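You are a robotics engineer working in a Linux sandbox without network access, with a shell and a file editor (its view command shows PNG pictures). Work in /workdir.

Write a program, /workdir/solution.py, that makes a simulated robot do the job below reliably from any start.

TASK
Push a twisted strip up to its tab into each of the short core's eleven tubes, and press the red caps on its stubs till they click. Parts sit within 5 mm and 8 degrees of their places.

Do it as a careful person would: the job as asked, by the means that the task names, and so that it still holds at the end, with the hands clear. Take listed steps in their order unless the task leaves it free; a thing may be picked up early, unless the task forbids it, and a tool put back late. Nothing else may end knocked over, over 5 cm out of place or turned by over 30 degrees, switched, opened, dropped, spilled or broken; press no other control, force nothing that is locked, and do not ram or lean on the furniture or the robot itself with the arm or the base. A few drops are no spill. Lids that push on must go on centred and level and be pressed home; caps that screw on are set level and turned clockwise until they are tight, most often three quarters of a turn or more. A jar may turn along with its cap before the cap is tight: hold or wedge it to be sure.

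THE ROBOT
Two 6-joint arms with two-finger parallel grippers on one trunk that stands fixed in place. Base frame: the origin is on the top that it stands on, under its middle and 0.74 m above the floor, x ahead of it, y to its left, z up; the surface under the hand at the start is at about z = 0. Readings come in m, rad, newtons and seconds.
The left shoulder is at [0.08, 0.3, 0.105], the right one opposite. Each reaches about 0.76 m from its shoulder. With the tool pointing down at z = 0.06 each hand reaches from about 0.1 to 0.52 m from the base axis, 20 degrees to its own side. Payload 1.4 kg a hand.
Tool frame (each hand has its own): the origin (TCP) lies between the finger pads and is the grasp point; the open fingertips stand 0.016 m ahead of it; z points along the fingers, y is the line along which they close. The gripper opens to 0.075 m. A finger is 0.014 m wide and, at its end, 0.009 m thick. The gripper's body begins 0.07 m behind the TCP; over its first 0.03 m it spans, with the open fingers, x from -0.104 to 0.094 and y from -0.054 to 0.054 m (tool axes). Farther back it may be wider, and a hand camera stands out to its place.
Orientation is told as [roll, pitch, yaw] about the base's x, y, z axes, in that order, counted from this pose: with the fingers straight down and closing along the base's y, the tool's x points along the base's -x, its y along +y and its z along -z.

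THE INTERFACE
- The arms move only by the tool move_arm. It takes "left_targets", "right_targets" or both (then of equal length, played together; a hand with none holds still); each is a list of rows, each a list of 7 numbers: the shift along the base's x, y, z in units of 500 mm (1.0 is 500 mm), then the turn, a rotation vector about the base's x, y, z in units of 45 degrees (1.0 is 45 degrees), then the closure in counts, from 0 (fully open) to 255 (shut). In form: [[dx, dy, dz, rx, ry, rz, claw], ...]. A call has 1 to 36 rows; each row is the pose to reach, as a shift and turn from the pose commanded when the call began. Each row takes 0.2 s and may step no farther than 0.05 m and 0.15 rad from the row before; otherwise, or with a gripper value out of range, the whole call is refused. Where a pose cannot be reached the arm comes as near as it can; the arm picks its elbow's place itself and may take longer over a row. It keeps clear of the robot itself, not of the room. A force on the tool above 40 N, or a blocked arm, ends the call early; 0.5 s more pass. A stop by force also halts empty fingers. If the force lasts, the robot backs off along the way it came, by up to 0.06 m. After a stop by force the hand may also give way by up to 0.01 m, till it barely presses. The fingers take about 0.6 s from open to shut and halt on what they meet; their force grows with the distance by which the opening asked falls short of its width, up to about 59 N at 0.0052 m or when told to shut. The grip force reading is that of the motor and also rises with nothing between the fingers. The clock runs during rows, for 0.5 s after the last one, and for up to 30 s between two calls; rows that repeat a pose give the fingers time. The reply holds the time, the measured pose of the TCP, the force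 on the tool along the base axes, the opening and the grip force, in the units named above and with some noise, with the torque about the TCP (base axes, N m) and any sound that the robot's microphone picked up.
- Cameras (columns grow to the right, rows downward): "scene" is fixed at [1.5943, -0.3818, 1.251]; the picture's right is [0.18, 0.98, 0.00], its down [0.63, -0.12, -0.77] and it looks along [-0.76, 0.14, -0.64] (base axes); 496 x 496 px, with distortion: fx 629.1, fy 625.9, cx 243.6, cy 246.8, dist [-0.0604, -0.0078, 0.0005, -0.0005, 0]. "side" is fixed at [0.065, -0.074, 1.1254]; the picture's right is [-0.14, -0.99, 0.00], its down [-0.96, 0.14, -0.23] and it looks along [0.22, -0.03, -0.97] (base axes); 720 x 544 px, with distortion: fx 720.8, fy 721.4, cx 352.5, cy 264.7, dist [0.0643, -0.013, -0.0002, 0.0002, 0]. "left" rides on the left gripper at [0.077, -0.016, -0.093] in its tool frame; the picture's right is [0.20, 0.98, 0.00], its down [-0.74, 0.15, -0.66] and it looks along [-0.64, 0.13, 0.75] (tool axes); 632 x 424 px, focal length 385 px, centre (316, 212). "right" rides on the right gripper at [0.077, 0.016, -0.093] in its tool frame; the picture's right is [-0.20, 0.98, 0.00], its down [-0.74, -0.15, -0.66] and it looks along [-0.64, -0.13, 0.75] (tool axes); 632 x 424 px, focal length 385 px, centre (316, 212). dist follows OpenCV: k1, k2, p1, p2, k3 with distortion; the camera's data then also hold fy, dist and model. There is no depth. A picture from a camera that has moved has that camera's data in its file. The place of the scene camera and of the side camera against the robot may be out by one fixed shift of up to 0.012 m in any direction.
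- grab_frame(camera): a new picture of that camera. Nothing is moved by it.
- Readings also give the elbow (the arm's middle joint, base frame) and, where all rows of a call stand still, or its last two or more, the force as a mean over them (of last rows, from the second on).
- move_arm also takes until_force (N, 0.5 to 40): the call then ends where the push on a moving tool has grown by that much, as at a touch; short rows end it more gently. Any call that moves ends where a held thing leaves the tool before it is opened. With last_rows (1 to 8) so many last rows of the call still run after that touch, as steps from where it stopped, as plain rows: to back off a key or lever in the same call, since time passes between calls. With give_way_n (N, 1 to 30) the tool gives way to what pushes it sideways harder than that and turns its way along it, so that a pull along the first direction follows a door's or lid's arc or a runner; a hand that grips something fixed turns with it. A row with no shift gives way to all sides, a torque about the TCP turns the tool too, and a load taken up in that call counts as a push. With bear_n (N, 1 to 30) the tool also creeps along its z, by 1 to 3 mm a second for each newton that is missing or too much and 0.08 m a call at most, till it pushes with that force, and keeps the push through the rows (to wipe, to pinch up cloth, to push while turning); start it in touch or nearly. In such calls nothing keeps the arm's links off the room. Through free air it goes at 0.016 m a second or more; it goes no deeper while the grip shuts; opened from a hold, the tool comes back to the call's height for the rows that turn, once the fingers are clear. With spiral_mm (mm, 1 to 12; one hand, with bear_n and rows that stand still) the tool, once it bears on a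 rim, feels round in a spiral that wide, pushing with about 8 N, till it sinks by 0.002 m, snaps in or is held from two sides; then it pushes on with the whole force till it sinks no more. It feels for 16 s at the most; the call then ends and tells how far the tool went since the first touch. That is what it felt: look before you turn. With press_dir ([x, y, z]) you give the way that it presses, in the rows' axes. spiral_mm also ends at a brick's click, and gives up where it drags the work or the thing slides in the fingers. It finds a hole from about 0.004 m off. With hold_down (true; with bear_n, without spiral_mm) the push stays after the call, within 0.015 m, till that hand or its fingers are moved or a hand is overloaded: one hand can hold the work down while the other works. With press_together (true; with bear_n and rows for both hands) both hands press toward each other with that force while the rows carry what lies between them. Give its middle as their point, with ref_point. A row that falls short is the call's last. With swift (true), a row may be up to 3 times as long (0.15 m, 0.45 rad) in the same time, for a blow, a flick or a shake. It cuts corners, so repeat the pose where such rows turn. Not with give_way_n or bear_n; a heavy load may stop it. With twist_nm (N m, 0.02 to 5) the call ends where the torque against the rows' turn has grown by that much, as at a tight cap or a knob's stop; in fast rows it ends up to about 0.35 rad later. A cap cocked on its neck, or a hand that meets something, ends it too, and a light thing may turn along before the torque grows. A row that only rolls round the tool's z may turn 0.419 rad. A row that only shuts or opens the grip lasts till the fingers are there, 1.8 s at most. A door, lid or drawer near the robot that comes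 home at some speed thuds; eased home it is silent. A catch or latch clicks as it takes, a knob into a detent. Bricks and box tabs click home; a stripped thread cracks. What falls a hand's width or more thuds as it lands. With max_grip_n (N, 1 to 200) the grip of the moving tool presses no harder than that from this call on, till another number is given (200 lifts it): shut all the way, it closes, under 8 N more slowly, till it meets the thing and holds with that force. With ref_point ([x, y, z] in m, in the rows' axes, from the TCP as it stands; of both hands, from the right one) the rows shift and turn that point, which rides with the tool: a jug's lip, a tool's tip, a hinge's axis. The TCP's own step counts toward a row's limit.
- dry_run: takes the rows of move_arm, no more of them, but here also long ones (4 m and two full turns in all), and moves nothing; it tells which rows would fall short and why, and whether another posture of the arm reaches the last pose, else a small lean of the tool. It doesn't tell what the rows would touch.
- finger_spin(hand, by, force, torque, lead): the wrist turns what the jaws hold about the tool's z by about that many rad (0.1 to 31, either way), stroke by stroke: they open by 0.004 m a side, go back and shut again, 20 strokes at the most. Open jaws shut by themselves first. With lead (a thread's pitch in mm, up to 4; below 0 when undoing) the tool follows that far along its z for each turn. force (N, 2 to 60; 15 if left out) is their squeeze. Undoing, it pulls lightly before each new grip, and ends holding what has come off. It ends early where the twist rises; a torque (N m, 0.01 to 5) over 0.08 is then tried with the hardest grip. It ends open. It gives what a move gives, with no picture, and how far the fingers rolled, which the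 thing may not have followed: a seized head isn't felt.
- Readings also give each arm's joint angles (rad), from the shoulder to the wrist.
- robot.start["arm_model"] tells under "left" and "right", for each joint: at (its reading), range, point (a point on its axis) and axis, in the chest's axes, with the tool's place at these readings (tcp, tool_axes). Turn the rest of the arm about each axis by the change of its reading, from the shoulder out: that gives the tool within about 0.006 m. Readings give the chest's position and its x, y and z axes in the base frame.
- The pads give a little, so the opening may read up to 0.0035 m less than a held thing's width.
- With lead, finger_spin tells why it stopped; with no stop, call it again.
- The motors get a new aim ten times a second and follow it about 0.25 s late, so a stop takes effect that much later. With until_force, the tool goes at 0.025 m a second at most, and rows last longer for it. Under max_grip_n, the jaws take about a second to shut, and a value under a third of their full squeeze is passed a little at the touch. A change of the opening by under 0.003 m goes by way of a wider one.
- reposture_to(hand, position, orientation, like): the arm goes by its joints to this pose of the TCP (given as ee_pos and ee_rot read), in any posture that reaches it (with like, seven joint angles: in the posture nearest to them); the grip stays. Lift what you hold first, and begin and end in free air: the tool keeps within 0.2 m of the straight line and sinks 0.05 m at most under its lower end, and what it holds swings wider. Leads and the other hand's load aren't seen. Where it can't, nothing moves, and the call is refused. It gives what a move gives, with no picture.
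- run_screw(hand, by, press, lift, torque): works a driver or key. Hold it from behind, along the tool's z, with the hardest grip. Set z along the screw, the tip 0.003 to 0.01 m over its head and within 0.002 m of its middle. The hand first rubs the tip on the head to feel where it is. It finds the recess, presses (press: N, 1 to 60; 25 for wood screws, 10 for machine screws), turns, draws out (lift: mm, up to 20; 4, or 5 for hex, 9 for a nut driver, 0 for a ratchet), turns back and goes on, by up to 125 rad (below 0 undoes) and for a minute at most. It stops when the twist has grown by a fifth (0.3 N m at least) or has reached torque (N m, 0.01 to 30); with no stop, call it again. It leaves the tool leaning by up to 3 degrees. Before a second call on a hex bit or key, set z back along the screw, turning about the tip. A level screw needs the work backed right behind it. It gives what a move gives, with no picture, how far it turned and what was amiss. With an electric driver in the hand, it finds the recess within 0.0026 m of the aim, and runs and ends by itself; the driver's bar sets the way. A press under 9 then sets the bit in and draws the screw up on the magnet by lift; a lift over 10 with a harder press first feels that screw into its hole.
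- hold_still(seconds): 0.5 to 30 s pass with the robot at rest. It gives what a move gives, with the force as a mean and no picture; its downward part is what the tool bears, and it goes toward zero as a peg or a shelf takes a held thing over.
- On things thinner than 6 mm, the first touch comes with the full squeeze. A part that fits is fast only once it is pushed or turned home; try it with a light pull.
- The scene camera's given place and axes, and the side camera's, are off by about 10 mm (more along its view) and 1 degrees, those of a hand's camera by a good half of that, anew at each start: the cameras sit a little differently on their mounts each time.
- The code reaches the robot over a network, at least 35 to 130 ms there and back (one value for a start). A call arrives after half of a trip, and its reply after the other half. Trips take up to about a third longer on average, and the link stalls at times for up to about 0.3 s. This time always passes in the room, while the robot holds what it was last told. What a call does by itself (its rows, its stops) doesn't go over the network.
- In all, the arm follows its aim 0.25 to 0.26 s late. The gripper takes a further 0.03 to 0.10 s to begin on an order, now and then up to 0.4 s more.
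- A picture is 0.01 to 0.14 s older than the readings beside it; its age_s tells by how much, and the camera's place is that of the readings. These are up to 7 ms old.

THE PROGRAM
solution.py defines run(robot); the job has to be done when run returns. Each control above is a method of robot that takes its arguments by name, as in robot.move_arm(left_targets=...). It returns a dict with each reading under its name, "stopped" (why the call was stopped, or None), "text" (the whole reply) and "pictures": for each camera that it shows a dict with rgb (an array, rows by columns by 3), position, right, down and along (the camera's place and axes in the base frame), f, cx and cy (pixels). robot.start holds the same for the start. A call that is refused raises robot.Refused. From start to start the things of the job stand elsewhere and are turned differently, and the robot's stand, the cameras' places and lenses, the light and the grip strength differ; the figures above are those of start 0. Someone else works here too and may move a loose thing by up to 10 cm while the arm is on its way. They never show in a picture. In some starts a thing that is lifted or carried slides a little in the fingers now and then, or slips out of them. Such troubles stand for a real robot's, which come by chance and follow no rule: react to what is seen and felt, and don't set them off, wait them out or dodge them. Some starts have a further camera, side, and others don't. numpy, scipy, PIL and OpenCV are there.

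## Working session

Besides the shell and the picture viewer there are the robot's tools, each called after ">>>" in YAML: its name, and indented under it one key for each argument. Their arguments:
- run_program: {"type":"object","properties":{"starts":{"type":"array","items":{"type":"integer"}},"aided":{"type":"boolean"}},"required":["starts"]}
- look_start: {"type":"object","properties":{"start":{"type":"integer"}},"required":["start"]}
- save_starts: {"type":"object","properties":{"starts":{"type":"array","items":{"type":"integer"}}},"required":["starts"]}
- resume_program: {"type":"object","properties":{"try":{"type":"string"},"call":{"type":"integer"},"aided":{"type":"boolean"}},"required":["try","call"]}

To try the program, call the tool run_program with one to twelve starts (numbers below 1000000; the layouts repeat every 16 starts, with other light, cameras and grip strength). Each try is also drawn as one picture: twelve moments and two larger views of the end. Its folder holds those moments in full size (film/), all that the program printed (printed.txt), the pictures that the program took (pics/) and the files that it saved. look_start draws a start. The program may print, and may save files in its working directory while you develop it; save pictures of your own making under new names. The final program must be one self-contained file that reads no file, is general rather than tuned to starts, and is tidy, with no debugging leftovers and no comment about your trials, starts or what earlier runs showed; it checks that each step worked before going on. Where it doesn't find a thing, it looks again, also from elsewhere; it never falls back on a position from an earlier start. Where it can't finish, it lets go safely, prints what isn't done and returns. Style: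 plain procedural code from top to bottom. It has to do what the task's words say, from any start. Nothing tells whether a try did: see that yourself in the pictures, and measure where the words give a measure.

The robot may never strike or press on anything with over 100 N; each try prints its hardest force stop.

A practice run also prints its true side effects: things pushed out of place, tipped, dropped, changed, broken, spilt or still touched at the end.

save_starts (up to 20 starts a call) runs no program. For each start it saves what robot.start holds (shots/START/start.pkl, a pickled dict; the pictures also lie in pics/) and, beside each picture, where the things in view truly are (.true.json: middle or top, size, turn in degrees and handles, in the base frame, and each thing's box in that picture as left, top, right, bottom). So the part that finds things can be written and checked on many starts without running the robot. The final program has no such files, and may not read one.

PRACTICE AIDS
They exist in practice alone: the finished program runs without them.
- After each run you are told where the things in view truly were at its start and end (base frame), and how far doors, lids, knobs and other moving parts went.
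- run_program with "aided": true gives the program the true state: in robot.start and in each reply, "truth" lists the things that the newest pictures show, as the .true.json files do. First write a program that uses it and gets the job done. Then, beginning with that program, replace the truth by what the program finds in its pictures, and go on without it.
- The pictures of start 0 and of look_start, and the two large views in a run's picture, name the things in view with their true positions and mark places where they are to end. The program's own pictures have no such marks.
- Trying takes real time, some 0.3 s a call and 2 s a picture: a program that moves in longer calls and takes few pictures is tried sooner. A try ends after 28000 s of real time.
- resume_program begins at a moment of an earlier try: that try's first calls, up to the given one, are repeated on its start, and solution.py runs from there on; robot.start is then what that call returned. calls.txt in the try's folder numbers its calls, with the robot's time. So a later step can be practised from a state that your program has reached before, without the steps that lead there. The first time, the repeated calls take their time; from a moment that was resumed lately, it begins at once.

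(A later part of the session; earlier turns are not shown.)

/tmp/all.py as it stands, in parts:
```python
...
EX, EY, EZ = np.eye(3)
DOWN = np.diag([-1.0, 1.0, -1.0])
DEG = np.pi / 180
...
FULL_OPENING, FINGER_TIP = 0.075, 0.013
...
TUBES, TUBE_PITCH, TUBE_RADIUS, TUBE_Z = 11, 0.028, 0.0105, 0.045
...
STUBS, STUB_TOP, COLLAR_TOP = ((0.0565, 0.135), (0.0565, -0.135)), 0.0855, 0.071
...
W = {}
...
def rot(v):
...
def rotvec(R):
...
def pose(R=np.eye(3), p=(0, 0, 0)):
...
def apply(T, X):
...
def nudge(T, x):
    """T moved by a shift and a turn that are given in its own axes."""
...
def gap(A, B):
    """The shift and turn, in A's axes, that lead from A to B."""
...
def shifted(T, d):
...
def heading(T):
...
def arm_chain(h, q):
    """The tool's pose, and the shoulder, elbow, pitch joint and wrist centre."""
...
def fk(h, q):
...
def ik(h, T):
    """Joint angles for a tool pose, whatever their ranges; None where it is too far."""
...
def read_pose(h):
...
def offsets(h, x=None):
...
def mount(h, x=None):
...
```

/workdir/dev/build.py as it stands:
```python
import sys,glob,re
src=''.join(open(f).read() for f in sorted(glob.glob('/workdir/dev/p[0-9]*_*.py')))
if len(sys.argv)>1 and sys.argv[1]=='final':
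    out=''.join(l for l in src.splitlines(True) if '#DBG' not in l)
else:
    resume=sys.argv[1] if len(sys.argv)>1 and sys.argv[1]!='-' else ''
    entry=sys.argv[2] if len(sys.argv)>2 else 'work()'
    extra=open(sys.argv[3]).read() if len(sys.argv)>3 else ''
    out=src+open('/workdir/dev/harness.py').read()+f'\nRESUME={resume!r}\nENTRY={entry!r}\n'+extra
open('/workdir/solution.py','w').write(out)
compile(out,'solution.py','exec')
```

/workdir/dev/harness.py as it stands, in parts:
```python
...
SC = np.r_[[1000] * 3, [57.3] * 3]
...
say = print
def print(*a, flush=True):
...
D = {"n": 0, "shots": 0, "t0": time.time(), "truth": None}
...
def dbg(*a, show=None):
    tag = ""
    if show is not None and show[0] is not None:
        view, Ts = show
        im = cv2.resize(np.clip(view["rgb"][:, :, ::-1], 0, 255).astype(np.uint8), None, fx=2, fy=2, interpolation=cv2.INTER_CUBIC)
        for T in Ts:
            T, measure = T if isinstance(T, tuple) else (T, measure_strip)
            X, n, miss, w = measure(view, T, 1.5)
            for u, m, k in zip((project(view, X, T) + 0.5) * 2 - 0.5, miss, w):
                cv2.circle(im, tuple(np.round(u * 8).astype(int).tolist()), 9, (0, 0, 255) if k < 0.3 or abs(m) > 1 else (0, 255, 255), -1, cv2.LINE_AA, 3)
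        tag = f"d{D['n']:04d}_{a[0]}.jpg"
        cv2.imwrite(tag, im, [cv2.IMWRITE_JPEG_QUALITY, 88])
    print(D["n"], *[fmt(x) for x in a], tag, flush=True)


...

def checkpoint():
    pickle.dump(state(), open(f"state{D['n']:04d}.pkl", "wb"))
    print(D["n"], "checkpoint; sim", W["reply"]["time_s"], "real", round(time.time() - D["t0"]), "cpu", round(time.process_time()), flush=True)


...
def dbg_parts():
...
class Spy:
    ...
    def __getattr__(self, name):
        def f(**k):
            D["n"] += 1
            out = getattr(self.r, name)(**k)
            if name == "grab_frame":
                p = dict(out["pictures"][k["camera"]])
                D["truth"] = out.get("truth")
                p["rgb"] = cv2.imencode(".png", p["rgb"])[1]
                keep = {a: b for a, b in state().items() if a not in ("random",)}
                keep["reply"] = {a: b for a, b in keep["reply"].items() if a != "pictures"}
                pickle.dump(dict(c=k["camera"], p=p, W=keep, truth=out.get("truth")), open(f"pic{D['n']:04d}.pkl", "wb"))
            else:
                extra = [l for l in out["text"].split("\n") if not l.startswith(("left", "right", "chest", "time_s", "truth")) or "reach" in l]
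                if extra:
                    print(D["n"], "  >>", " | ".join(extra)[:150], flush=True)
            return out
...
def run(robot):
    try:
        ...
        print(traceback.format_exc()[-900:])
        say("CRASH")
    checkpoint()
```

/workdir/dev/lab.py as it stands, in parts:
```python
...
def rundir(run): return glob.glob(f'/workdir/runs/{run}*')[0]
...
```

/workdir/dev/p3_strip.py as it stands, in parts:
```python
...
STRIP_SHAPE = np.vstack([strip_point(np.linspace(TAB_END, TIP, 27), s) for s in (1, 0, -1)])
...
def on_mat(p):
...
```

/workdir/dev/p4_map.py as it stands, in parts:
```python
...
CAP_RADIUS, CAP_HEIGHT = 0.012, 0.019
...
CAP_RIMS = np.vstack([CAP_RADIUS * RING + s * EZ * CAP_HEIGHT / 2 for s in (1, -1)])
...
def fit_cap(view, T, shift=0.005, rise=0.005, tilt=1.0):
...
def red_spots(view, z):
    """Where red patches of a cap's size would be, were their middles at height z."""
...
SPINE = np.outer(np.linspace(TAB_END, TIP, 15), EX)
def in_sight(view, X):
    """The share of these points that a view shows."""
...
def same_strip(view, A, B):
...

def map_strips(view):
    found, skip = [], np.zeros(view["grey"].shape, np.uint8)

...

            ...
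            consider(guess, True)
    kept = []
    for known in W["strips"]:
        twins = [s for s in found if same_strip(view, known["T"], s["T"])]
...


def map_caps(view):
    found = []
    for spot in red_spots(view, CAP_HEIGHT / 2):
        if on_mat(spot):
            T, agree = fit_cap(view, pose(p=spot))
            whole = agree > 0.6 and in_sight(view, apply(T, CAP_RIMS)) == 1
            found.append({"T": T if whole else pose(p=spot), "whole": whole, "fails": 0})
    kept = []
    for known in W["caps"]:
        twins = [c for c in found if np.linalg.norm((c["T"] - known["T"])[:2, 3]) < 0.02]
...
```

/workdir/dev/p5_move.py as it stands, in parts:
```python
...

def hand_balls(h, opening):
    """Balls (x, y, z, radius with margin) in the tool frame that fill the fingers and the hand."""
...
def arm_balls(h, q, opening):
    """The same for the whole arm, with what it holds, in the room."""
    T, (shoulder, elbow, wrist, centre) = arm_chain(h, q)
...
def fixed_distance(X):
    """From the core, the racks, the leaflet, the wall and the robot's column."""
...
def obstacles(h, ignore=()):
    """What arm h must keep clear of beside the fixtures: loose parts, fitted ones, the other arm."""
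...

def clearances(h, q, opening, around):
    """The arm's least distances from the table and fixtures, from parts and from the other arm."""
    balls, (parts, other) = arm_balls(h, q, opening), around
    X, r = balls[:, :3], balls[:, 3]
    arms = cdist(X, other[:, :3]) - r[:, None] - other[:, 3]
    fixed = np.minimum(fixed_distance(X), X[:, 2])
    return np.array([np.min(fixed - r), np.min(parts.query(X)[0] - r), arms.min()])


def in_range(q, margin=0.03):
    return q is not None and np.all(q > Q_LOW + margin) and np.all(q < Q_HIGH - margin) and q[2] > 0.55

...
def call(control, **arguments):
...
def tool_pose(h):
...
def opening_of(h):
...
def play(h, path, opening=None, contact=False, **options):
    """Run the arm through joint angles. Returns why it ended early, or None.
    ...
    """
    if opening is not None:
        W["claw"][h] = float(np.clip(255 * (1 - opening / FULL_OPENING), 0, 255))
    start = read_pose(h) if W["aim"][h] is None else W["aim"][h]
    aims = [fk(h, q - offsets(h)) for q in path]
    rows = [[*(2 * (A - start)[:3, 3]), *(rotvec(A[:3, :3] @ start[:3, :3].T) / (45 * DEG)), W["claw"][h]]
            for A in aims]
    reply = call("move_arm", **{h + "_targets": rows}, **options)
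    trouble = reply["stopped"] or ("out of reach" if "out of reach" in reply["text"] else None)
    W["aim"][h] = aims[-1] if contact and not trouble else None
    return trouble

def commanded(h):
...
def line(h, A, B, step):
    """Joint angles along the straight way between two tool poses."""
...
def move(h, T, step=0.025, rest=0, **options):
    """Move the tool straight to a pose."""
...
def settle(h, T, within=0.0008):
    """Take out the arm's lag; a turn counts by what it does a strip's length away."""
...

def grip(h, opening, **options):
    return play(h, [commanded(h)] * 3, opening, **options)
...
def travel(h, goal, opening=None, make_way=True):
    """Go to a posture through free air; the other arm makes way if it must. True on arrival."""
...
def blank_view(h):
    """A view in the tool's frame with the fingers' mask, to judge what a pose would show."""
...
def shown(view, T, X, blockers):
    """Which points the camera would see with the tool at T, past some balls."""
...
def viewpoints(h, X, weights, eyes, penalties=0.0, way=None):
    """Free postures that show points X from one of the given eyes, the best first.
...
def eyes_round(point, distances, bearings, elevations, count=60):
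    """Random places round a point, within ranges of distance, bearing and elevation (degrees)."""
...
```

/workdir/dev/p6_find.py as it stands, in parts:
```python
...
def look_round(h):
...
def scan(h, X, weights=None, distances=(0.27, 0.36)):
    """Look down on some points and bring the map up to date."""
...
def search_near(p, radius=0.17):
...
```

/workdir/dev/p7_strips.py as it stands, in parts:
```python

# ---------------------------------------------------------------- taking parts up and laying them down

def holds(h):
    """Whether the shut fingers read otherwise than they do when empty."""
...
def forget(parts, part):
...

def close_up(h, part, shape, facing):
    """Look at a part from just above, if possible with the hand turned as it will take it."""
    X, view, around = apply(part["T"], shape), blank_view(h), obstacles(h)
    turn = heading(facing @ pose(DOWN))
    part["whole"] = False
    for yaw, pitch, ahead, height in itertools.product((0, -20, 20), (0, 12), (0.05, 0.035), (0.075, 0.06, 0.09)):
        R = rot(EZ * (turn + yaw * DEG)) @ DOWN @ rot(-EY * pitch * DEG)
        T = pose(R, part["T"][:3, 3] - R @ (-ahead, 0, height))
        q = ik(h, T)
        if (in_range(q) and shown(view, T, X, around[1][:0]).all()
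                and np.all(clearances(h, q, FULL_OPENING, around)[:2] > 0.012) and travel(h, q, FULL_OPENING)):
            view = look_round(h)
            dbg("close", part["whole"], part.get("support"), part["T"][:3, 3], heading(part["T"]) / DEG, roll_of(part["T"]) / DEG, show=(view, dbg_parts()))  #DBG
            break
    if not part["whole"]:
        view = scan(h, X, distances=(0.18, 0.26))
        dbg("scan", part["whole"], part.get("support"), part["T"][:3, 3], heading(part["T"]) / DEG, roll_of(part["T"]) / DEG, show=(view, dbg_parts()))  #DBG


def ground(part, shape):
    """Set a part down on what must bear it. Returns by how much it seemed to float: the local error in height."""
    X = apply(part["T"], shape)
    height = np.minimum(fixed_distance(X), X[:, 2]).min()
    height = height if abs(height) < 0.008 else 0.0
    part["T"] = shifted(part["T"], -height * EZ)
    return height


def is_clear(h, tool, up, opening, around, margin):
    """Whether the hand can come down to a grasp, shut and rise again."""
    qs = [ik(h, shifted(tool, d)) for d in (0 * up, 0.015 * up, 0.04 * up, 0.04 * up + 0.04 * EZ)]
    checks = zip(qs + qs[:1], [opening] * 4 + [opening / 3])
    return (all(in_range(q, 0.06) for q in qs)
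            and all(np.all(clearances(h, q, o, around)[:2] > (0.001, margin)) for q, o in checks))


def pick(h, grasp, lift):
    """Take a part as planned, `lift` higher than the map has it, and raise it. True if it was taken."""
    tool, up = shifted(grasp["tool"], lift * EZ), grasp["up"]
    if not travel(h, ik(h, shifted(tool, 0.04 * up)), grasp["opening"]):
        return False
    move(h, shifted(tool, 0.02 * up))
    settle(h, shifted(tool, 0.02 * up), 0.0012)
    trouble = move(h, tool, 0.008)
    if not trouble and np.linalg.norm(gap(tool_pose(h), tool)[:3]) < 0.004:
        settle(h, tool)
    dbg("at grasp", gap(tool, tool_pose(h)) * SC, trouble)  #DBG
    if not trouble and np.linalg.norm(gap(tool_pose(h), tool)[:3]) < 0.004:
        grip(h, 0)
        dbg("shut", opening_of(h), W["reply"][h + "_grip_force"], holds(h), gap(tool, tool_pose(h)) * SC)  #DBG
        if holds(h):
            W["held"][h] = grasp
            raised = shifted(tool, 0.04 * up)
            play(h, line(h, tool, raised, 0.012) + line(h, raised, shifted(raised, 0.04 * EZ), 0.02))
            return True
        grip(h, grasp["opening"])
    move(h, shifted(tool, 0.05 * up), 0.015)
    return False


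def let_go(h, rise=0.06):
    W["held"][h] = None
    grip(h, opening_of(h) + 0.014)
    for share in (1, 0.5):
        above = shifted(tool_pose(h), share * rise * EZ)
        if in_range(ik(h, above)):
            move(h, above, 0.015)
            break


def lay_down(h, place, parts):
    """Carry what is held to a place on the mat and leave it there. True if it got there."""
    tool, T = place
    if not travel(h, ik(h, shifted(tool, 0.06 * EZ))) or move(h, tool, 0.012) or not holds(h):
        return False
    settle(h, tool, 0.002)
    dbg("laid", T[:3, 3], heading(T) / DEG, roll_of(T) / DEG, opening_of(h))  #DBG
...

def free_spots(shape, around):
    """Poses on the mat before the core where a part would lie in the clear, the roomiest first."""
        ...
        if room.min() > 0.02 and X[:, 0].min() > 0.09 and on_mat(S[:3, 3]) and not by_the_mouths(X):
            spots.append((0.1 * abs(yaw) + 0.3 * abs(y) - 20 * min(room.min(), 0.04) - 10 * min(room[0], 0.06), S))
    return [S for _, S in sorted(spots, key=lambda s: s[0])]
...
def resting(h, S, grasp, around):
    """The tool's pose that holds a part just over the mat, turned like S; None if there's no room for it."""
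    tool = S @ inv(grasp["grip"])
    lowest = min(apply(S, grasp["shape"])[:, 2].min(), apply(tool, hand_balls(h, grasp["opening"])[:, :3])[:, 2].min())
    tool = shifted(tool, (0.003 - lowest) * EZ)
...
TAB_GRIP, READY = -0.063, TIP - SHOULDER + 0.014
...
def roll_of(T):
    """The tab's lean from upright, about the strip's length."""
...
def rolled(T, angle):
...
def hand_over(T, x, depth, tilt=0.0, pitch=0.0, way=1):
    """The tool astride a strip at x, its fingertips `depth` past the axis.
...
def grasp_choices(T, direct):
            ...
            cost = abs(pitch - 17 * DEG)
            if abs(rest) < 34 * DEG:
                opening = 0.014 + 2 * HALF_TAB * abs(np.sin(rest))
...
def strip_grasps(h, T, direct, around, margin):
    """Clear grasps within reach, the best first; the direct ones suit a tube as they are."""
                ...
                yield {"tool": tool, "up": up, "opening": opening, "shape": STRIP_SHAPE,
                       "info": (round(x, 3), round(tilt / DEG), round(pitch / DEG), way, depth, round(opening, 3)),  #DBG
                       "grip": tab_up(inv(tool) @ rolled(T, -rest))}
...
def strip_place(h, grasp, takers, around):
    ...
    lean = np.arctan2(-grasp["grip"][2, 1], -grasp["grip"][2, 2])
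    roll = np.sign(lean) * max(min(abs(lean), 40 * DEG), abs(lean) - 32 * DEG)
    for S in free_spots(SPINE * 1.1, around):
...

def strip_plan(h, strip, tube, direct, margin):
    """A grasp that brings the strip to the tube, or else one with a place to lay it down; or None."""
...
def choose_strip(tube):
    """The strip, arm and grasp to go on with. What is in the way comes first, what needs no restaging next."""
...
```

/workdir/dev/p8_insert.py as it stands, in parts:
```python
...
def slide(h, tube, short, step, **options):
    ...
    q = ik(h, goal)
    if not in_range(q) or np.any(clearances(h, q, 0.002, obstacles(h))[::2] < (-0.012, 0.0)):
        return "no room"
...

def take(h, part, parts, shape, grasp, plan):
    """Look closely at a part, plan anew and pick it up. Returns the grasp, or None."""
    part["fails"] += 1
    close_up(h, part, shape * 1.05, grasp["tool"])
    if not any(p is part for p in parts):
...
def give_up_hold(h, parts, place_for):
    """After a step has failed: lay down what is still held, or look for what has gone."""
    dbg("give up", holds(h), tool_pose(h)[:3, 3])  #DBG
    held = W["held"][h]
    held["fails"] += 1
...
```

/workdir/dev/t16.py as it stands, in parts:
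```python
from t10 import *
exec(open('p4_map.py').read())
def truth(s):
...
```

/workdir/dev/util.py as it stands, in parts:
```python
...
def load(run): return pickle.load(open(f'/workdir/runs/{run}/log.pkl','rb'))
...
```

```bash
cd /workdir/runs; grep -v -E "^[0-9]+ (grip True|off|enter no room|checkpoint)" 010_start4/dbg.txt | sed -n '58,175p' | cut -c1-170 | sed 's/np.float64//g'
```

```text
187 plan 0.001848 ((0.02), -24, 5, 1, 0.001, 0.027) True 
194 at grasp [0.714,-0.406,-0.773,-0.528,0.031,-0.006] None 
195 shut 0.0042 53.6 True [-1.1,-3.0,2.4,0.5,-0.7,-0.1] 
201 laid [0.194,0.058,0.01] -50.33 -40 0.0034 
203 chose 0 left [0.359,0.348,0.018] -2.879 1.533 True 
205 close False 228.4 [0.359,0.348,0.018] -2.879 1.533 d0205_close.jpg
207 scan False 228.4 [0.359,0.348,0.018] -2.879 1.533 d0207_scan.jpg
207 plan 0 None None 
207 chose 0 left [0.355,0.338,0.029] -0.1819 -0.1286 False 
209 close True 203.6 [0.357,0.34,0.028] -0.5268 -0.07273 d0209_close.jpg
209 plan 0 (-0.063, 0, 5, 1, 0.001, (0.014)) False 
213 at grasp [0.441,0.209,0.223,-0.055,0.05,-0.136] None 
214 shut 0.0008 52.8 True [0.543,0.403,0.195,0.14,0.218,0.149] 
239 give up True [0.204,0.13,0.054] 
243 laid [0.188,-0.099,0.01] 28.3 2.442 0.0008 
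245 chose 0 left [0.358,0.372,0.026] -0.6171 12.34 True 
247 close True 201.7 [0.358,0.371,0.027] -0.171 10.95 d0247_close.jpg
247 plan 0 ((-0.001), -8, 15, 1, 0.003, 0.027) True 
251 at grasp [-0.676,-0.073,0.326,0.122,0.06,-0.12] None 
252 shut 0.0078 53.1 True [0.218,-0.766,0.926,-0.121,0.204,-0.358] 
255 laid [0.158,0.396,0.01] 96.27 18.95 0.0077 
257 chose 0 left [0.158,0.396,0.01] 96.27 18.95 False 
259 scan False 0 [0.158,0.396,0.01] 96.27 18.95 d0259_scan.jpg
259 plan -0.00135 None None 
259 chose 0 left [0.194,0.058,0.01] -50.33 -40 False 
261 close False 0 [0.194,0.058,0.01] -50.33 -40 d0261_close.jpg
263 scan False 0 [0.194,0.058,0.01] -50.33 -40 d0263_scan.jpg
263 plan 0.0008075 None None 
263 chose 0 left [0.204,0.065,0.011] -72.7 -46.23 True 
265 close True 201.4 [0.205,0.061,0.007] -73.04 -46.96 d0265_close.jpg
265 plan -0.003447 ((-0.015), 0, 15, 1, 0.005, 0.027) True 
274 at grasp [1.1,-0.9,-0.4,0.4,0.7,0.0] None 
275 shut 0.0078 52.8 True [0.3,-2.4,-0.3,0.5,-0.0,-0.6] 
278 laid [0.171,0.061,0.01] -33.75 -40 0.0073 
280 chose 0 left [0.171,0.061,0.01] -33.75 -40 False 
282 close True 209.5 [0.173,0.065,0.007] -35.94 -58.54 d0282_close.jpg
282 plan -0.001676 ((-0.016), -8, 15, 1, 0.003, 0.027) True 
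288 at grasp [1.2,1.0,-0.3,-0.4,-0.1,0.1] None 
289 shut 0.0072 52.6 True [1.4,9.4,-0.2,-2.6,-0.3,0.8] 
292 laid [0.152,0.047,0.01] -53.26 -40 0.0069 
294 chose 0 left [0.134,0.393,0.008] 96.35 47.95 True 
295   >> left hand out of reach, approached as far as the arm can: row 11 (row 11: the arm would meet the robot's body; short by 0.017 m and 0.052 rad)
296   >> left hand out of reach, approached as far as the arm can: row 1 (row 1: the arm would meet the robot's body; short by 0.014 m and 0.087 rad)
298 scan True 208.2 [0.133,0.394,0.013] 96.61 48.32 d0298_scan.jpg
298 plan 0.003524 ((0.004), 8, 15, 1, 0.003, 0.027) True 
302 at grasp [0.276,0.26,0.65,-0.209,0.341,0.129] None 
303 shut 0.0048 52.7 True [-0.312,0.001,0.286,-0.261,-0.058,0.071] 
307 laid [0.154,0.448,0.01] 82.48 40 0.0037 
309 chose 0 left [0.212,0.36,0.004] 90.39 47.73 True 
311 close True 221 [0.212,0.358,0.006] 90.3 48.79 d0311_close.jpg
311 plan -0.003213 (-0.063, 16, 5, 1, 0.001, (0.027)) False 
314 at grasp [-0.6,0.2,-4.2,0.6,0.1,-0.2] None 
315 chose 0 left [0.212,0.358,0.01] 90.3 48.79 False 
317 close True 221.4 [0.212,0.359,0.006] 90.38 48.88 d0317_close.jpg
317 plan -0.003165 (-0.063, 16, 5, 1, 0.001, (0.027)) False 
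320 at grasp [-0.2,0.6,-4.1,0.4,0.3,0.2] None 
321 chose 0 left [0.219,-0.047,0.012] 29.04 49.35 True 
323 close True 215.6 [0.221,-0.046,0.009] 28.52 46.86 d0323_close.jpg
323 plan 0.0003141 ((0.005), 0, 15, 1, 0.001, 0.027) True 
329 at grasp [-0.126,0.081,0.491,-0.089,-0.166,0.075] None 
330 shut 0.0062 53.3 True [0.2,-1.0,0.6,0.2,-0.3,0.1] 
333 laid [0.281,0.023,0.01] -93.08 40 0.0061 
335 chose 0 left [0.281,0.023,0.01] -93.08 40 False 
337 close True 163.4 [0.275,0.022,0.007] -99.9 56.01 d0337_close.jpg
337 plan -0.002621 ((0.006), 8, 15, 1, 0.003, 0.027) True 
344 at grasp [-0.2,-0.0,-1.1,0.2,-0.1,-0.3] None 
345 shut 0.0077 52.8 True [0.3,-8.5,-0.7,1.9,0.0,-0.6] 
348 laid [0.278,0.084,0.01] -109.3 40 0.0076 
350 chose 0 left [0.278,0.084,0.01] -109.3 40 False 
352 close True 188.6 [0.275,0.091,0.009] -112.4 -71.3 d0352_close.jpg
352 plan -0.0007421 ((-0.019), -8, 15, 1, 0.003, 0.027) True 
357 at grasp [-0.623,0.209,-0.295,-0.11,0.015,0.015] None 
358 shut 0.0071 52.7 True [0.3,3.2,-0.1,-0.5,0.0,0.1] 
362 laid [0.285,-0.023,0.01] -79.83 -40 0.0071 
364 chose 0 right [0.359,-0.367,0.017] 2.838 0.1847 True 
366 close True 199.3 [0.356,-0.363,0.023] 0.005154 -1.767 d0366_close.jpg
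366 plan 0 None None 
366 chose 0 right [0.286,-0.176,0.007] -177.3 10.51 True 
369 close True 210.8 [0.285,-0.179,0.009] -178.4 9.736 d0369_close.jpg
369 plan -0.0008196 None None 
369 chose 0 left [0.153,0.45,0.008] 66.84 48.03 True 
371 close True 214.4 [0.155,0.448,0.007] 67.42 48.06 d0371_close.jpg
371 plan -0.001783 (-0.063, 24, 5, 1, 0.001, (0.024)) False 
374 at grasp [0.7,1.0,-4.9,0.2,0.4,0.2] None 
375 chose 0 left [0.285,-0.023,0.01] -79.83 -40 False 
378 close True 199.6 [0.292,-0.022,0.009] -86.13 74.31 d0378_close.jpg
378 plan -0.0001409 None None 
378 chose 0 left [0.181,-0.088,0.009] -156.6 -23.26 False 
380 close False 144.5 [0.21,-0.074,0.008] -156 -56.94 d0380_close.jpg
382 scan True 249.4 [0.182,-0.086,0.011] 24.51 71.07 d0382_scan.jpg
382 plan 0.0004343 None None 
382 chose 0 right [0.153,0.05,0.013] -57.57 -48.42 True 
385 close True 224.2 [0.152,0.052,0.013] -57.5 -47.36 d0385_close.jpg
385 plan 0.003809 ((-0.016), 0, 15, -1, 0.005, 0.027) True 
388 at grasp [0.144,-0.065,-0.56,-0.037,0.021,-0.177] None 
389 shut 0.0075 53.2 True [0.159,0.813,-0.618,-0.295,-0.383,0.1] 
392 laid [0.187,0.027,0.01] -34.12 -40 0.0074 
394 chose 0 left [0.152,0.052,0.009] -57.5 -47.36 False 
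397 close False 224.2 [0.152,0.052,0.009] -57.5 -47.36 d0397_close.jpg
399 scan False 224.2 [0.152,0.052,0.009] -57.5 -47.36 d0399_scan.jpg
399 plan 0 None None 
399 chose 0 left [0.19,0.13,0.011] -23.14 -74.89 True 
401 close True 208.6 [0.193,0.129,0.009] -23.03 -76.49 d0401_close.jpg
401 plan -0.0001458 ((-0.018), -16, 15, 1, 0.001, 0.027) True 
407 at grasp [1.9,1.2,-0.2,-0.4,0.1,0.0] None 
408 shut 0.0073 52.8 True [2.0,9.2,0.3,-2.8,-0.2,0.6] 
411 laid [0.201,0.153,0.01] -96.68 -40 0.0072 
413 chose 0 left [0.201,0.153,0.01] -96.68 -40 False 
415 close True 194.5 [0.204,0.152,0.008] -101.8 -77.43 d0415_close.jpg
415 plan -0.00175 ((-0.019), -16, 5, 1, 0.001, 0.027) True 
421 at grasp [-0.052,-0.827,-0.272,0.266,0.315,-0.077] None 
422 shut 0.0069 52.7 True [1.5,-0.8,0.2,0.4,0.9,0.0] 
425 laid [0.25,0.147,0.01] -45.87 -40 0.0068 
427 chose 0 left [0.188,0.029,0.007] -35.34 -73.17 True 
429 close True 209.6 [0.191,0.028,0.008] -35.75 -75.36 d0429_close.jpg
429 plan -0.001058 ((-0.018), -16, 5, 1, 0.001, 0.027) True 
435 at grasp [1.5,0.5,-0.6,-0.4,0.2,-0.1] None 
436 shut 0.0071 52.9 True [1.3,8.6,-0.6,-2.4,0.3,0.3] 
```

```bash
cd /workdir/runs; grep -n ">>" 010_start4/dbg.txt | cut -c1-200; grep -B6 -A3 "force on the tool .*40\|above\|overload" 010_start4/dbg.txt | cut -c1-200 | head -30; cd ../dev; cat > t25.py <<'EOF'
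from lab import *
W.update(pickle.load(open(rundir('010')+'/state0294.pkl','rb')))
h='left'; part=min(W['strips'],key=lambda s:np.linalg.norm(s['T'][:2,3]-(0.134,0.393)))
g=strip_plan(h,part,0,False,0.003); facing=g['tool']; print(g['info'])
X, view, around = apply(part["T"], STRIP_SHAPE*1.05), blank_view(h), obstacles(h)
turn = heading(facing @ pose(DOWN))
def selfgap(q):
    b=arm_balls(h,q,0.075); T,(sh,el,wr,ce)=arm_chain(h,q); n=len(hand_balls(h,0.075))
    up=np.linspace(sh,el,12); d=cdist(b[:n,:3],up)-b[:n,3:]; i,j=np.unravel_index(d.argmin(),d.shape); return d.min(),hand_balls(h,0.075)[i],j, cdist(b[-3:,:3],up).min(1)-b[-3:,3]
for yaw, pitch, ahead, height in itertools.product((0, -20, 20), (0, 12), (0.05, 0.035), (0.075, 0.06, 0.09)):
    R = rot(EZ * (turn + yaw * DEG)) @ DOWN @ rot(-EY * pitch * DEG)
    T = pose(R, part["T"][:3, 3] - R @ (-ahead, 0, height)); q = ik(h, T)
    if in_range(q) and shown(view, T, X, around[1][:0]).all() and np.all(clearances(h, q, FULL_OPENING, around)[:2] > 0.012): print(q,T[:3,3],selfgap(q))
print(selfgap(ik(h,facing)))
EOF
python t25.py
```

```text
89:164   >> stopped in row 4 (left hand): the force on the tool changed by as much as was asked; the commanded pose now lies on the row's line, as far along as th
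165:295   >> left hand out of reach, approached as far as the arm can: row 11 (row 11: the arm would meet the robot's body; short by 0.017 m and 0.052 rad)
166:296   >> left hand out of reach, approached as far as the arm can: row 1 (row 1: the arm would meet the robot's body; short by 0.014 m and 0.087 rad)
288:489   >> stopped in row 4 (left hand): the force on the tool changed by as much as was asked; the commanded pose now lies on the row's line, as far along as th
435:744   >> stops so far: 1, the hardest at 43 N | stopped in row 1 (left hand): the force on the tool passed its limit at 43 N (the readings are from after the s
436:745   >> stops so far: 1, the hardest at 43 N
438:746   >> stops so far: 1, the hardest at 43 N
440:747   >> stops so far: 1, the hardest at 43 N
441:748   >> stops so far: 1, the hardest at 43 N
442:749   >> stops so far: 1, the hardest at 43 N
443:750   >> stops so far: 1, the hardest at 43 N
446:752   >> stops so far: 1, the hardest at 43 N
447:753   >> stops so far: 1, the hardest at 43 N
450:755   >> stops so far: 1, the hardest at 43 N
453:757   >> stops so far: 1, the hardest at 43 N
454:758   >> stops so far: 1, the hardest at 43 N
457:760   >> stops so far: 1, the hardest at 43 N
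460:762   >> stops so far: 1, the hardest at 43 N
461:763   >> stops so far: 1, the hardest at 43 N
464:765   >> stops so far: 1, the hardest at 43 N
467:767   >> stops so far: 1, the hardest at 43 N
468:768   >> stops so far: 1, the hardest at 43 N
471:770   >> stops so far: 1, the hardest at 43 N
473:771   >> stops so far: 1, the hardest at 43 N
474:772   >> stops so far: 1, the hardest at 43 N
475:773   >> stops so far: 1, the hardest at 43 N
476:774   >> stops so far: 1, the hardest at 43 N
477:775   >> stops so far: 1, the hardest at 43 N
478:776   >> stops so far: 1, the hardest at 43 N
480:777   >> stops so far: 1, the hardest at 43 N
481:778   >> stops so far: 1, the hardest at 43 N
484:779   >> stops so far: 1, the hardest at 43 N
487:781   >> stops so far: 1, the hardest at 43 N
488:782   >> stops so far: 1, the hardest at 43 N
489:783   >> stops so far: 1, the hardest at 43 N
490:784   >> stops so far: 1, the hardest at 43 N
491:785   >> stops so far: 1, the hardest at 43 N
492:786   >> stops so far: 1, the hardest at 43 N
494:787   >> stops so far: 1, the hardest at 43 N
496:788   >> stops so far: 1, the hardest at 43 N
497:789   >> stops so far: 1, the hardest at 43 N
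498:790   >> stops so far: 1, the hardest at 43 N
499:791   >> stops so far: 1, the hardest at 43 N
502:793   >> stops so far: 1, the hardest at 43 N
503:794   >> stops so far: 1, the hardest at 43 N
504:795   >> stops so far: 1, the hardest at 43 N
507:797   >> stops so far: 1, the hardest at 43 N
510:799   >> stops so far: 1, the hardest at 43 N
511:800   >> stops so far: 1, the hardest at 43 N
514:802   >> stops so far: 1, the hardest at 43 N
517:804   >> stops so far: 1, the hardest at 43 N
518:805   >> stops so far: 1, the hardest at 43 N
521:807   >> stops so far: 1, the hardest at 43 N
524:809   >> stops so far: 1, the hardest at 43 N
525:810   >> stops so far: 1, the hardest at 43 N
528:812   >> stops so far: 1, the hardest at 43 N
530:813   >> stops so far: 1, the hardest at 43 N
531:814   >> stops so far: 1, the hardest at 43 N
532:815   >> stops so far: 1, the hardest at 43 N
533:816   >> stops so far: 1, the hardest at 43 N
534:817   >> stops so far: 1, the hardest at 43 N
535:818   >> stops so far: 1, the hardest at 43 N
536:819   >> stops so far: 1, the hardest at 43 N
537:821   >> stops so far: 1, the hardest at 43 N
538:822   >> stops so far: 1, the hardest at 43 N
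539:824   >> stops so far: 1, the hardest at 43 N
542:826   >> stops so far: 1, the hardest at 43 N
545:828   >> stops so far: 1, the hardest at 43 N
546:829   >> stops so far: 1, the hardest at 43 N
547:830   >> stops so far: 1, the hardest at 43 N
549:831   >> stops so far: 1, the hardest at 43 N
551:832   >> stops so far: 1, the hardest at 43 N
552:833   >> stops so far: 1, the hardest at 43 N
553:834   >> stops so far: 1, the hardest at 43 N
554:835   >> stops so far: 1, the hardest at 43 N
557:837   >> stops so far: 1, the hardest at 43 N
558:838   >> stops so far: 1, the hardest at 43 N
559:839   >> stops so far: 1, the hardest at 43 N
562:841   >> stops so far: 1, the hardest at 43 N
565:843   >> stops so far: 1, the hardest at 43 N
566:844   >> stops so far: 1, the hardest at 43 N
569:846   >> stops so far: 1, the hardest at 43 N
572:848   >> stops so far: 1, the hardest at 43 N
573:849   >> stops so far: 1, the hardest at 43 N
576:851   >> stops so far: 1, the hardest at 43 N
579:853   >> stops so far: 1, the hardest at 43 N
580:854   >> stops so far: 1, the hardest at 43 N
583:856   >> stops so far: 1, the hardest at 43 N
585:857   >> stops so far: 1, the hardest at 43 N
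586:858   >> stops so far: 1, the hardest at 43 N
587:859   >> stops so far: 1, the hardest at 43 N
589:860   >> stops so far: 1, the hardest at 43 N
590:861   >> stops so far: 1, the hardest at 43 N
593:862   >> stops so far: 1, the hardest at 43 N
595:864   >> stops so far: 1, the hardest at 43 N
600:866   >> stops so far: 1, the hardest at 43 N
603:868   >> stops so far: 1, the hardest at 43 N
604:869   >> stops so far: 1, the hardest at 43 N
605:870   >> stops so far: 1, the hardest at 43 N
606:871   >> stops so far: 1, the hardest at 43 N
607:872   >> stops so far: 1, the hardest at 43 N
608:873   >> stops so far: 1, the hardest at 43 N
609:874   >> stops so far: 1, the hardest at 43 N
611:875   >> stops so far: 1, the hardest at 43 N
613:876   >> stops so far: 1, the hardest at 43 N
614:877   >> stops so far: 1, the hardest at 43 N
615:878   >> stops so far: 1, the hardest at 43 N
617:879   >> stops so far: 1, the hardest at 43 N
618:880   >> stops so far: 1, the hardest at 43 N
621:881   >> stops so far: 1, the hardest at 43 N
624:883   >> stops so far: 1, the hardest at 43 N
625:884   >> stops so far: 1, the hardest at 43 N
626:885   >> stops so far: 1, the hardest at 43 N
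627:886   >> stops so far: 1, the hardest at 43 N
628:887   >> stops so far: 1, the hardest at 43 N
629:888   >> stops so far: 1, the hardest at 43 N
631:889   >> stops so far: 1, the hardest at 43 N
633:890   >> stops so far: 1, the hardest at 43 N
634:891   >> stops so far: 1, the hardest at 43 N
635:892   >> stops so far: 1, the hardest at 43 N
637:893   >> stops so far: 1, the hardest at 43 N
638:894   >> stops so far: 1, the hardest at 43 N
641:895   >> stops so far: 1, the hardest at 43 N
644:897   >> stops so far: 1, the hardest at 43 N
645:898   >> stops so far: 1, the hardest at 43 N
646:899   >> stops so far: 1, the hardest at 43 N
647:900   >> stops so far: 1, the hardest at 43 N
648:901   >> stops so far: 1, the hardest at 43 N
649:902   >> stops so far: 1, the hardest at 43 N
650:903   >> stops so far: 1, the hardest at 43 N
652:904   >> stops so far: 1, the hardest at 43 N
654:905   >> stops so far: 1, the hardest at 43 N
655:906   >> stops so far: 1, the hardest at 43 N
656:907   >> stops so far: 1, the hardest at 43 N
658:908   >> stops so far: 1, the hardest at 43 N
659:909   >> stops so far: 1, the hardest at 43 N
662:910   >> stops so far: 1, the hardest at 43 N
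665:912   >> stops so far: 1, the hardest at 43 N
666:913   >> stops so far: 1, the hardest at 43 N
667:914   >> stops so far: 1, the hardest at 43 N
668:915   >> stops so far: 1, the hardest at 43 N
669:916   >> stops so far: 1, the hardest at 43 N
671:917   >> stops so far: 1, the hardest at 43 N
673:918   >> stops so far: 1, the hardest at 43 N
674:919   >> stops so far: 1, the hardest at 43 N
675:920   >> stops so far: 1, the hardest at 43 N
676:921   >> stops so far: 1, the hardest at 43 N
678:922   >> stops so far: 1, the hardest at 43 N
679:923   >> stops so far: 1, the hardest at 43 N
682:924   >> stops so far: 1, the hardest at 43 N
684:926   >> stops so far: 1, the hardest at 43 N
689:928   >> stops so far: 1, the hardest at 43 N
691:930   >> stops so far: 1, the hardest at 43 N
696:932   >> stops so far: 1, the hardest at 43 N
698:934   >> stops so far: 1, the hardest at 43 N
703:936   >> stops so far: 1, the hardest at 43 N
705:938   >> stops so far: 1, the hardest at 43 N
(np.float64(0.004), 8, 5, 1, 0.003, 0.027)
(np.float64(0.05582991761627979), array([ 0.   ,  0.04 , -0.083,  0.022]), np.int64(0), array([0.098, 0.159, 0.154]))
```

```bash
cd /workdir/runs; sed -n '424,445p' 010_start4/dbg.txt | grep -v "43 N$" | cut -c1-330; cd ../dev; sed -i 's/"time_s", "truth"))/"time_s", "truth", "stops so far"))/' harness.py; cat > t25.py <<'EOF'
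import lab
from lab import *
W.update(pickle.load(open(rundir('010')+'/state0294.pkl','rb')))
h='left'; part,h,g=choose_strip(0)
X=apply(part["T"], STRIP_SHAPE*1.05)
def selfgap(q):
    b=arm_balls(h,q,0.075); T,(sh,el,wr,ce)=arm_chain(h,q); n=len(hand_balls(h,0.075))
    up=np.linspace(sh,el,12); d=cdist(b[:n,:3],up)-b[:n,3:]; i,j=np.unravel_index(d.argmin(),d.shape); return round(d.min(),3),hand_balls(h,0.075)[i],j, cdist(b[-3:,:3],up).min(1)-b[-3:,3],clearances(h,q,0.075,obstacles(h))
eyes = eyes_round(np.average(X, 0), (0.18,0.26), (0, 360), (55, 90))
for q in itertools.islice(viewpoints(h,X,None,eyes),4): print(q,fk(h,q)[:3,3],selfgap(q))
EOF
python t25.py
```

```text
728 shut 0.006 53 True [-0.9,5.3,0.6,-1.1,0.3,0.7] 
731 laid [0.221,0.226,0.01] -94.92 -40 0.0054 
733 checkpoint; sim 1699.2 real 2220 cpu 788
733 chose 0 left [0.247,0.113,0.009] 27.53 -46.59 False 
735 close False 228.8 [0.247,0.113,0.009] 27.53 -46.59 d0735_close.jpg
737 scan False 228.8 [0.247,0.113,0.009] 27.53 -46.59 d0737_scan.jpg
737 plan 0 None None 
737 checkpoint; sim 1716.7 real 2248 cpu 805
737 chose 0 left [0.154,0.449,0.014] 67.86 47.46 False 
739 close True 215.1 [0.156,0.447,0.009] 67.4 47.27 d0739_close.jpg
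739 plan -0.0002648 (-0.063, 24, 5, 1, 0.001, np.float64(0.023)) False 
744   >> stops so far: 1, the hardest at 43 N | stopped in row 1 (left hand): the force on the tool passed its limit at 43 N (the readings are from after the s
745 at grasp [2.0,-0.1,-2.3,0.4,0.4,0.3] None 
746 shut 0.0009 52.6 True [4.4,13.0,-1.5,-3.1,0.7,1.8] 
751 grip True 175 320 [-1.1,0.1,-3.6,-0.3,-0.0,-0.1] 0.353 d0751_grip.jpg
751 off 141.5 2.685 2.639 
[-0.111 -0.284  2.278  1.44  -0.536 -0.004] [0.158 0.374 0.118] (np.float64(0.011), array([ 0.09 , -0.018, -0.115,  0.034]), np.int64(5), array([0.125, 0.181, 0.191]), array([0.028, 0.07 , 0.445]))
[ 0.011 -0.275  2.359  1.338 -0.259 -0.087] [0.143 0.34  0.077] (np.float64(0.004), array([ 0.09 , -0.018, -0.115,  0.034]), np.int64(4), array([0.116, 0.173, 0.181]), array([0.023, 0.042, 0.474]))
[ 0.047 -0.07   2.295  1.226 -0.246  0.152] [0.177 0.352 0.058] (np.float64(0.021), array([ 0.09 , -0.018, -0.115,  0.034]), np.int64(3), array([0.136, 0.197, 0.191]), array([0.027, 0.028, 0.489]))
[ 0.071 -0.257  2.227  1.431 -0.152  0.441] [0.159 0.351 0.103] (np.float64(0.043), array([ 0.09 , -0.018, -0.115,  0.034]), np.int64(5), array([0.134, 0.192, 0.197]), array([0.024, 0.074, 0.486]))
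```

```bash
cd /workdir/dev; python - <<'EOF'
def sub(f,a,b,n=1):
    s=open(f).read(); assert s.count(a)>=1,(f,a); open(f,'w').write(s.replace(a,b))
def between(f,a,b,new):
    s=open(f).read(); i=s.index(a); j=s.index(b,i) if b else len(s); open(f,'w').write(s[:i]+new+s[j:])
open('ed.py','w').write('''
def sub(f,a,b):
    s=open(f).read(); assert s.count(a)>=1,(f,a); open(f,'w').write(s.replace(a,b))
def between(f,a,b,new):
    s=open(f).read(); i=s.index(a); j=s.index(b,i) if b else len(s); open(f,'w').write(s[:i]+new+s[j:])
''')
# map
between('p4_map.py','    kept = []\n    for known in W["strips"]:','def map_caps','''    merge(view, W["strips"], found, SPINE, lambda A, B: same_strip(view, A, B))


''')
between('p4_map.py','def map_caps',None,'''def map_caps(view):
    found = []
    for spot in red_spots(view, CAP_HEIGHT / 2):
        if on_mat(spot):
            T, agree = fit_cap(view, pose(p=spot))
            whole = agree > 0.6 and in_sight(view, apply(T, CAP_RIMS)) == 1
            found.append({"T": T if whole else pose(p=spot), "support": agree + 0.01, "whole": whole, "fails": 0})
    merge(view, W["caps"], found, CAP_RIMS, lambda A, B: np.linalg.norm((A - B)[:2, 3]) < 0.02)
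''')
sub('p4_map.py','def map_strips(view):','''def merge(view, parts, found, shape, same):
    """Bring a list of parts up to date with a view's sightings; what it should show and doesn't is dropped."""
    rest, kept = list(parts), []
    for seen in found:
        twins = sorted((p for p in rest if same(p["T"], seen["T"])), key=lambda p: -p["fails"])
        rest = [p for p in rest if not any(p is t for t in twins)]
        if twins and (seen["whole"] or not twins[0]["whole"] and seen["support"] > twins[0]["support"]):
            twins[0].update(seen, fails=twins[0]["fails"])
        kept.append(twins[0] if twins else seen)
    parts[:] = kept + [p for p in rest if in_sight(view, apply(p["T"], shape)) < 0.9]


def map_strips(view):''')
# self clearance
between('p5_move.py','def clearances(','def in_range','''def clearances(h, q, opening, around):
    """The arm's least distances from the table, fixtures and itself, from parts and from the other arm."""
    balls, (parts, other) = arm_balls(h, q, opening), around
    X, r = balls[:, :3], balls[:, 3]
    arms = cdist(X, other[:, :3]) - r[:, None] - other[:, 3]
    fixed = np.minimum(fixed_distance(X), X[:, 2])
    fixed[:-LINK_BALLS] = np.minimum(fixed[:-LINK_BALLS], cdist(X[:-LINK_BALLS], X[-LINK_BALLS:][:4]).min(1) - 0.032)
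    return np.array([np.min(fixed - r), np.min(parts.query(X)[0] - r), arms.min()])


''')
sub('p5_move.py','def hand_balls(h, opening):','LINK_BALLS = 13\n\n\ndef hand_balls(h, opening):')
sub('p5_move.py','"""The same for the whole arm, with what it holds, in the room."""','"""The same in the room, with what the hand holds and, last, the links from the upper arm on."""')
between('p5_move.py','''    if opening is not None:
        W["claw"]''','    trouble = reply','''    start = read_pose(h) if W["aim"][h] is None else W["aim"][h]
    aims, rows = [fk(h, q - offsets(h)) for q in path], []
    for A, width in zip(aims, np.broadcast_to(opening, len(aims))):
        if width is not None:
            W["claw"][h] = float(np.clip(255 * (1 - width / FULL_OPENING), 0, 255))
        rows.append([*(2 * (A - start)[:3, 3]), *(rotvec(A[:3, :3] @ start[:3, :3].T) / (45 * DEG)), W["claw"][h]])
    reply = call("move_arm", **{h + "_targets": rows}, **options)
''')
sub('p5_move.py','def grip(h, opening, **options):','''def set_down(h, T, up, press):
    """Come down to a pose along `up`. If something is met just short of it, stay there without pressing."""
    above = shifted(T, 0.015 * up)
    if move(h, above, 0.015):
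        return False
    settle(h, above, 0.0012)
    move(h, shifted(T, -press * up), 0.006, contact=True)
    miss = (tool_pose(h) - T)[:3, 3]
    high, aside = miss @ up, miss - (miss @ up) * up
    dbg("down", high * 1000, aside * 1000, W["reply"][h + "_wrist_force"])  #DBG
    if high > 0.008 or np.linalg.norm(aside) > 0.006:
        return False
    return not move(h, shifted(T, (high + 0.001) * up - aside), contact=True)


def grip(h, opening, **options):''')
between('p7_strips.py','def close_up(','def is_clear','''def close_up(h, part, shape, facing):
    """Look at a part from just above, if possible with the hand turned as it will take it. Returns the eye."""
    X, view, around = apply(part["T"], shape), blank_view(h), obstacles(h)
    turn = heading(facing @ pose(DOWN))
    part.update(whole=False, support=0)
    for yaw, pitch, ahead, height in itertools.product((0, -20, 20), (0, 12), (0.05, 0.035), (0.075, 0.06, 0.09)):
        R = rot(EZ * (turn + yaw * DEG)) @ DOWN @ rot(-EY * pitch * DEG)
        T = pose(R, part["T"][:3, 3] - R @ (-ahead, 0, height))
        q = ik(h, T)
        if (in_range(q) and shown(view, T, X, around[1][:0]).all()
                and np.all(clearances(h, q, FULL_OPENING, around)[:2] > 0.012) and travel(h, q, FULL_OPENING)):
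            view = look_round(h)
            dbg("close", part["whole"], part.get("support"), part["T"][:3, 3], heading(part["T"]) / DEG, roll_of(part["T"]) / DEG, show=(view, dbg_parts()))  #DBG
            break
    if not part["whole"]:
        view = scan(h, X, distances=(0.18, 0.26))
        dbg("scan", part["whole"], part.get("support"), part["T"][:3, 3], heading(part["T"]) / DEG, roll_of(part["T"]) / DEG, show=(view, dbg_parts()))  #DBG
    return (tool_pose(h) @ mount(h))[:3, 3]


def ground(part, shape, eye):
    """Set a part down on what must bear it. Returns the error in height that the arm has there.

    Half of the height at which it seemed to float is put down to the arm, half to its distance from the eye.
    """
    X = apply(part["T"], shape)
    height = np.minimum(fixed_distance(X), X[:, 2]).min()
    height = height if abs(height) < 0.008 else 0.0
    ray = part["T"][:3, 3] - eye
    part["T"] = shifted(part["T"], -height / 2 * (EZ + ray / min(ray[2], -0.05)))
    return height / 2


''')
between('p7_strips.py','def pick(','def free_spots','''def pick(h, grasp, lift):
    """Take a part as planned, `lift` higher than the map has it, and raise it. True if it was taken."""
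    tool, up = shifted(grasp["tool"], lift * EZ), grasp["up"]
    if not travel(h, ik(h, shifted(tool, 0.04 * up)), grasp["opening"]):
        return False
    if set_down(h, tool, up, 0.002):
        dbg("at grasp", gap(tool, tool_pose(h)) * SC)  #DBG
        grip(h, 0)
        dbg("shut", opening_of(h), W["reply"][h + "_grip_force"], holds(h), gap(tool, tool_pose(h)) * SC)  #DBG
        if holds(h):
            W["held"][h] = grasp
            raised = shifted(tool, 0.04 * up)
            play(h, line(h, tool, raised, 0.012) + line(h, raised, shifted(raised, 0.04 * EZ), 0.02))
            return True
        grip(h, grasp["opening"])
    move(h, shifted(tool, 0.05 * up), 0.015)
    return False


def let_go(h, wider=0.032):
    """Open by degrees, so that the fingers steady the part as it settles, and rise."""
    W["held"][h], T = None, fk(h, commanded(h))
    steps = np.arange(0.004, wider + 0.001, 0.004)
    rise = 0.5 * abs(T[2, 1]) * steps
    play(h, [ik(h, shifted(T, z * EZ)) for z in rise], opening_of(h) + steps, contact=True)
    for z in (0.06, 0.035):
        if in_range(ik(h, shifted(T, z * EZ)), 0):
            move(h, shifted(T, z * EZ), 0.015)
            break


def lay_down(h, place, parts):
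    """Carry what is held to a place on the mat and leave it there. True if it got there."""
    tool, T = place
    if not (travel(h, ik(h, shifted(tool, 0.06 * EZ))) and set_down(h, tool, EZ, 0.005) and holds(h)):
        return False
    dbg("laid", T[:3, 3], heading(T) / DEG, roll_of(T) / DEG, opening_of(h))  #DBG
    parts.append({"T": T, "support": 0, "whole": False, "fails": W["held"][h]["fails"]})
    let_go(h)
    return True


''')
sub('p7_strips.py','0.1 * abs(yaw) + 0.3 * abs(y)','0.25 * abs(yaw) + 0.3 * abs(y)')
between('p7_strips.py','    lowest = min(apply(S','# ------','''    lowest = min(apply(S, grasp["shape"])[:, 2].min(), apply(tool, hand_balls(h, 0.008)[:, :3])[:, 2].min())
    tool = shifted(tool, -lowest * EZ)
    qs = [ik(h, shifted(tool, z * EZ)) for z in (0, 0.012, 0.07)]
    free = all(in_range(q, 0.08) and np.all(clearances(h, q, opening, around)[:2] > (-0.001, 0.004))
               for q, opening in zip(qs, (0.008, 0.04, 0.04)))
    return tool if free else None


''')
sub('p7_strips.py','if abs(rest) < 34 * DEG:','if abs(rest) < 50 * DEG:')
between('p7_strips.py','    roll = np.sign(lean) * max(min','def strip_plan','''    roll = np.sign(lean) * max(min(2 * abs(lean), 50 * DEG), abs(lean) - 32 * DEG)
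    for S in free_spots(SPINE * 1.1, around):
        tool = resting(h, rolled(S, roll), grasp, around)
        lies = [nudge(nudge(S, (0, 0, -0.003, 0, 0, yaw)), (0, 0, 0, side * 55 * DEG, 0, 0)) for yaw in (-0.15, 0.15)
                for side in ((np.sign(roll),) if abs(roll) > 0.3 else (1, -1))]
        for taker in takers if tool is not None else ():
            if (in_range(ik(taker, hand_over(S, TAB_GRIP, 0, pitch=15 * DEG)), 0.25)
                    and all(next(strip_grasps(taker, L, True, around, 0.008), None) for L in lies)):
                return tool, shifted(rolled(S, roll), -0.003 * EZ)
    return None


''')
sub('p7_strips.py','(round(x, 3), round(tilt / DEG), round(pitch / DEG), way, depth, round(opening, 3))','(float(round(x, 3)), round(tilt / DEG), round(pitch / DEG), way, depth, float(round(opening, 3)), round(rest / DEG))')
sub('p8_insert.py','np.any(clearances(h, q, 0.002, obstacles(h))[::2] < (-0.012, 0.0))','clearances(h, q, 0.002, obstacles(h))[2] < 0')
between('p8_insert.py','    close_up(h, part, shape * 1.05','    plans = ','''    eye = close_up(h, part, shape * 1.05, grasp["tool"])
    if not part["support"]:
        forget(parts, part)
        if parts_missing():
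            search_near(part["T"][:3, 3])
        return None
    lift = ground(part, shape, eye)
''')
sub('p8_insert.py','def take(h,','''def parts_missing():
    return len(W["strips"]) + W["filled"].sum() < TUBES or len(W["caps"]) + sum(W["capped"]) < len(STUBS)


def take(h,''')
sub('p8_insert.py','''    dbg("give up", holds(h), tool_pose(h)[:3, 3])  #DBG
''','''    dbg("give up", holds(h), tool_pose(h)[:3, 3])  #DBG
''')
sub('harness.py','''def checkpoint():
''','''LIMIT = {"give up": 4, "chose": 32}


def checkpoint(final=False):
    if not final and any(D.get(k, 0) > v for k, v in LIMIT.items()):
        raise SystemExit
''')
sub('harness.py','''        say("CRASH")
    checkpoint()''','''        say("CRASH")
    checkpoint(True)''')
sub('harness.py','''    tag = ""
''','''    tag = ""
    D[a[0]] = D.get(a[0], 0) + 1
''')
EOF
echo 'LIMIT={"give up":1,"chose":9}' > x2.py
python build.py ../workdir 2>/dev/null; python build.py /workdir/runs/010_start4/state0051.pkl 'fill_tubes()' x2.py
```

```text
(no output)
```

>>> resume_program:
  try: "010_start4"
  call: 51
  aided: true

```text
start 4: the program ran to its end; ended at 701 s after 323 calls; force stops 0; side effects: none; picture: runs/011_start4/film.png
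truly, at the start (base frame, m): tabbed strip middle [0.359, 0.377, 0.03], turned 0.0 degrees; tabbed strip middle [0.359, 0.344, 0.03], turned 0.0 degrees; tabbed strip middle [0.326, 0.483, 0.009], turned 49.0 degrees; tabbed strip middle [0.216, 0.361, 0.009], turned 91.0 degrees; tabbed strip middle [0.281, 0.038, 0.009], turned -15.0 degrees; tabbed strip middle [0.191, 0.169, 0.009], turned 61.0 degrees; tabbed strip middle [0.291, -0.174, 0.01], turned -178.0 degrees; tabbed strip middle [0.359, -0.257, 0.03], turned 0.0 degrees; tabbed strip middle [0.303, -0.083, 0.01], turned -129.0 degrees; tabbed strip middle [0.347, -0.412, 0.01], turned 6.0 degrees; tabbed strip middle [0.359, -0.356, 0.03], turned 0.0 degrees; red dust cap middle [0.33, 0.121, 0.01], turned -37.0 degrees; red dust cap middle [0.2, -0.138, 0.01], turned 11.0 degrees; leaflet middle [0.639, -0.005, 0.133], turned -90.0 degrees
truly, at the end (base frame, m): tabbed strip middle [0.409, -0.033, 0.043], turned 0.0 degrees; tabbed strip middle [0.409, -0.005, 0.043], turned 0.0 degrees; tabbed strip middle [0.409, 0.134, 0.043], turned 0.0 degrees; tabbed strip middle [0.409, -0.061, 0.043], turned 0.0 degrees; tabbed strip middle [0.406, 0.079, 0.042], turned 0.0 degrees; tabbed strip middle [0.409, 0.107, 0.043], turned 0.0 degrees; tabbed strip middle [0.192, 0.067, 0.009], turned -21.0 degrees; tabbed strip middle [0.359, -0.257, 0.03], turned 0.0 degrees; tabbed strip middle [0.409, 0.022, 0.043], turned 0.0 degrees; tabbed strip middle [0.409, 0.052, 0.043], turned 0.0 degrees; tabbed strip middle [0.359, -0.356, 0.03], turned 0.0 degrees; red dust cap middle [0.33, 0.121, 0.01], turned -37.0 degrees; red dust cap middle [0.2, -0.138, 0.01], turned 11.0 degrees; leaflet middle [0.639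, -0.005, 0.133], turned -90.0 degrees
```

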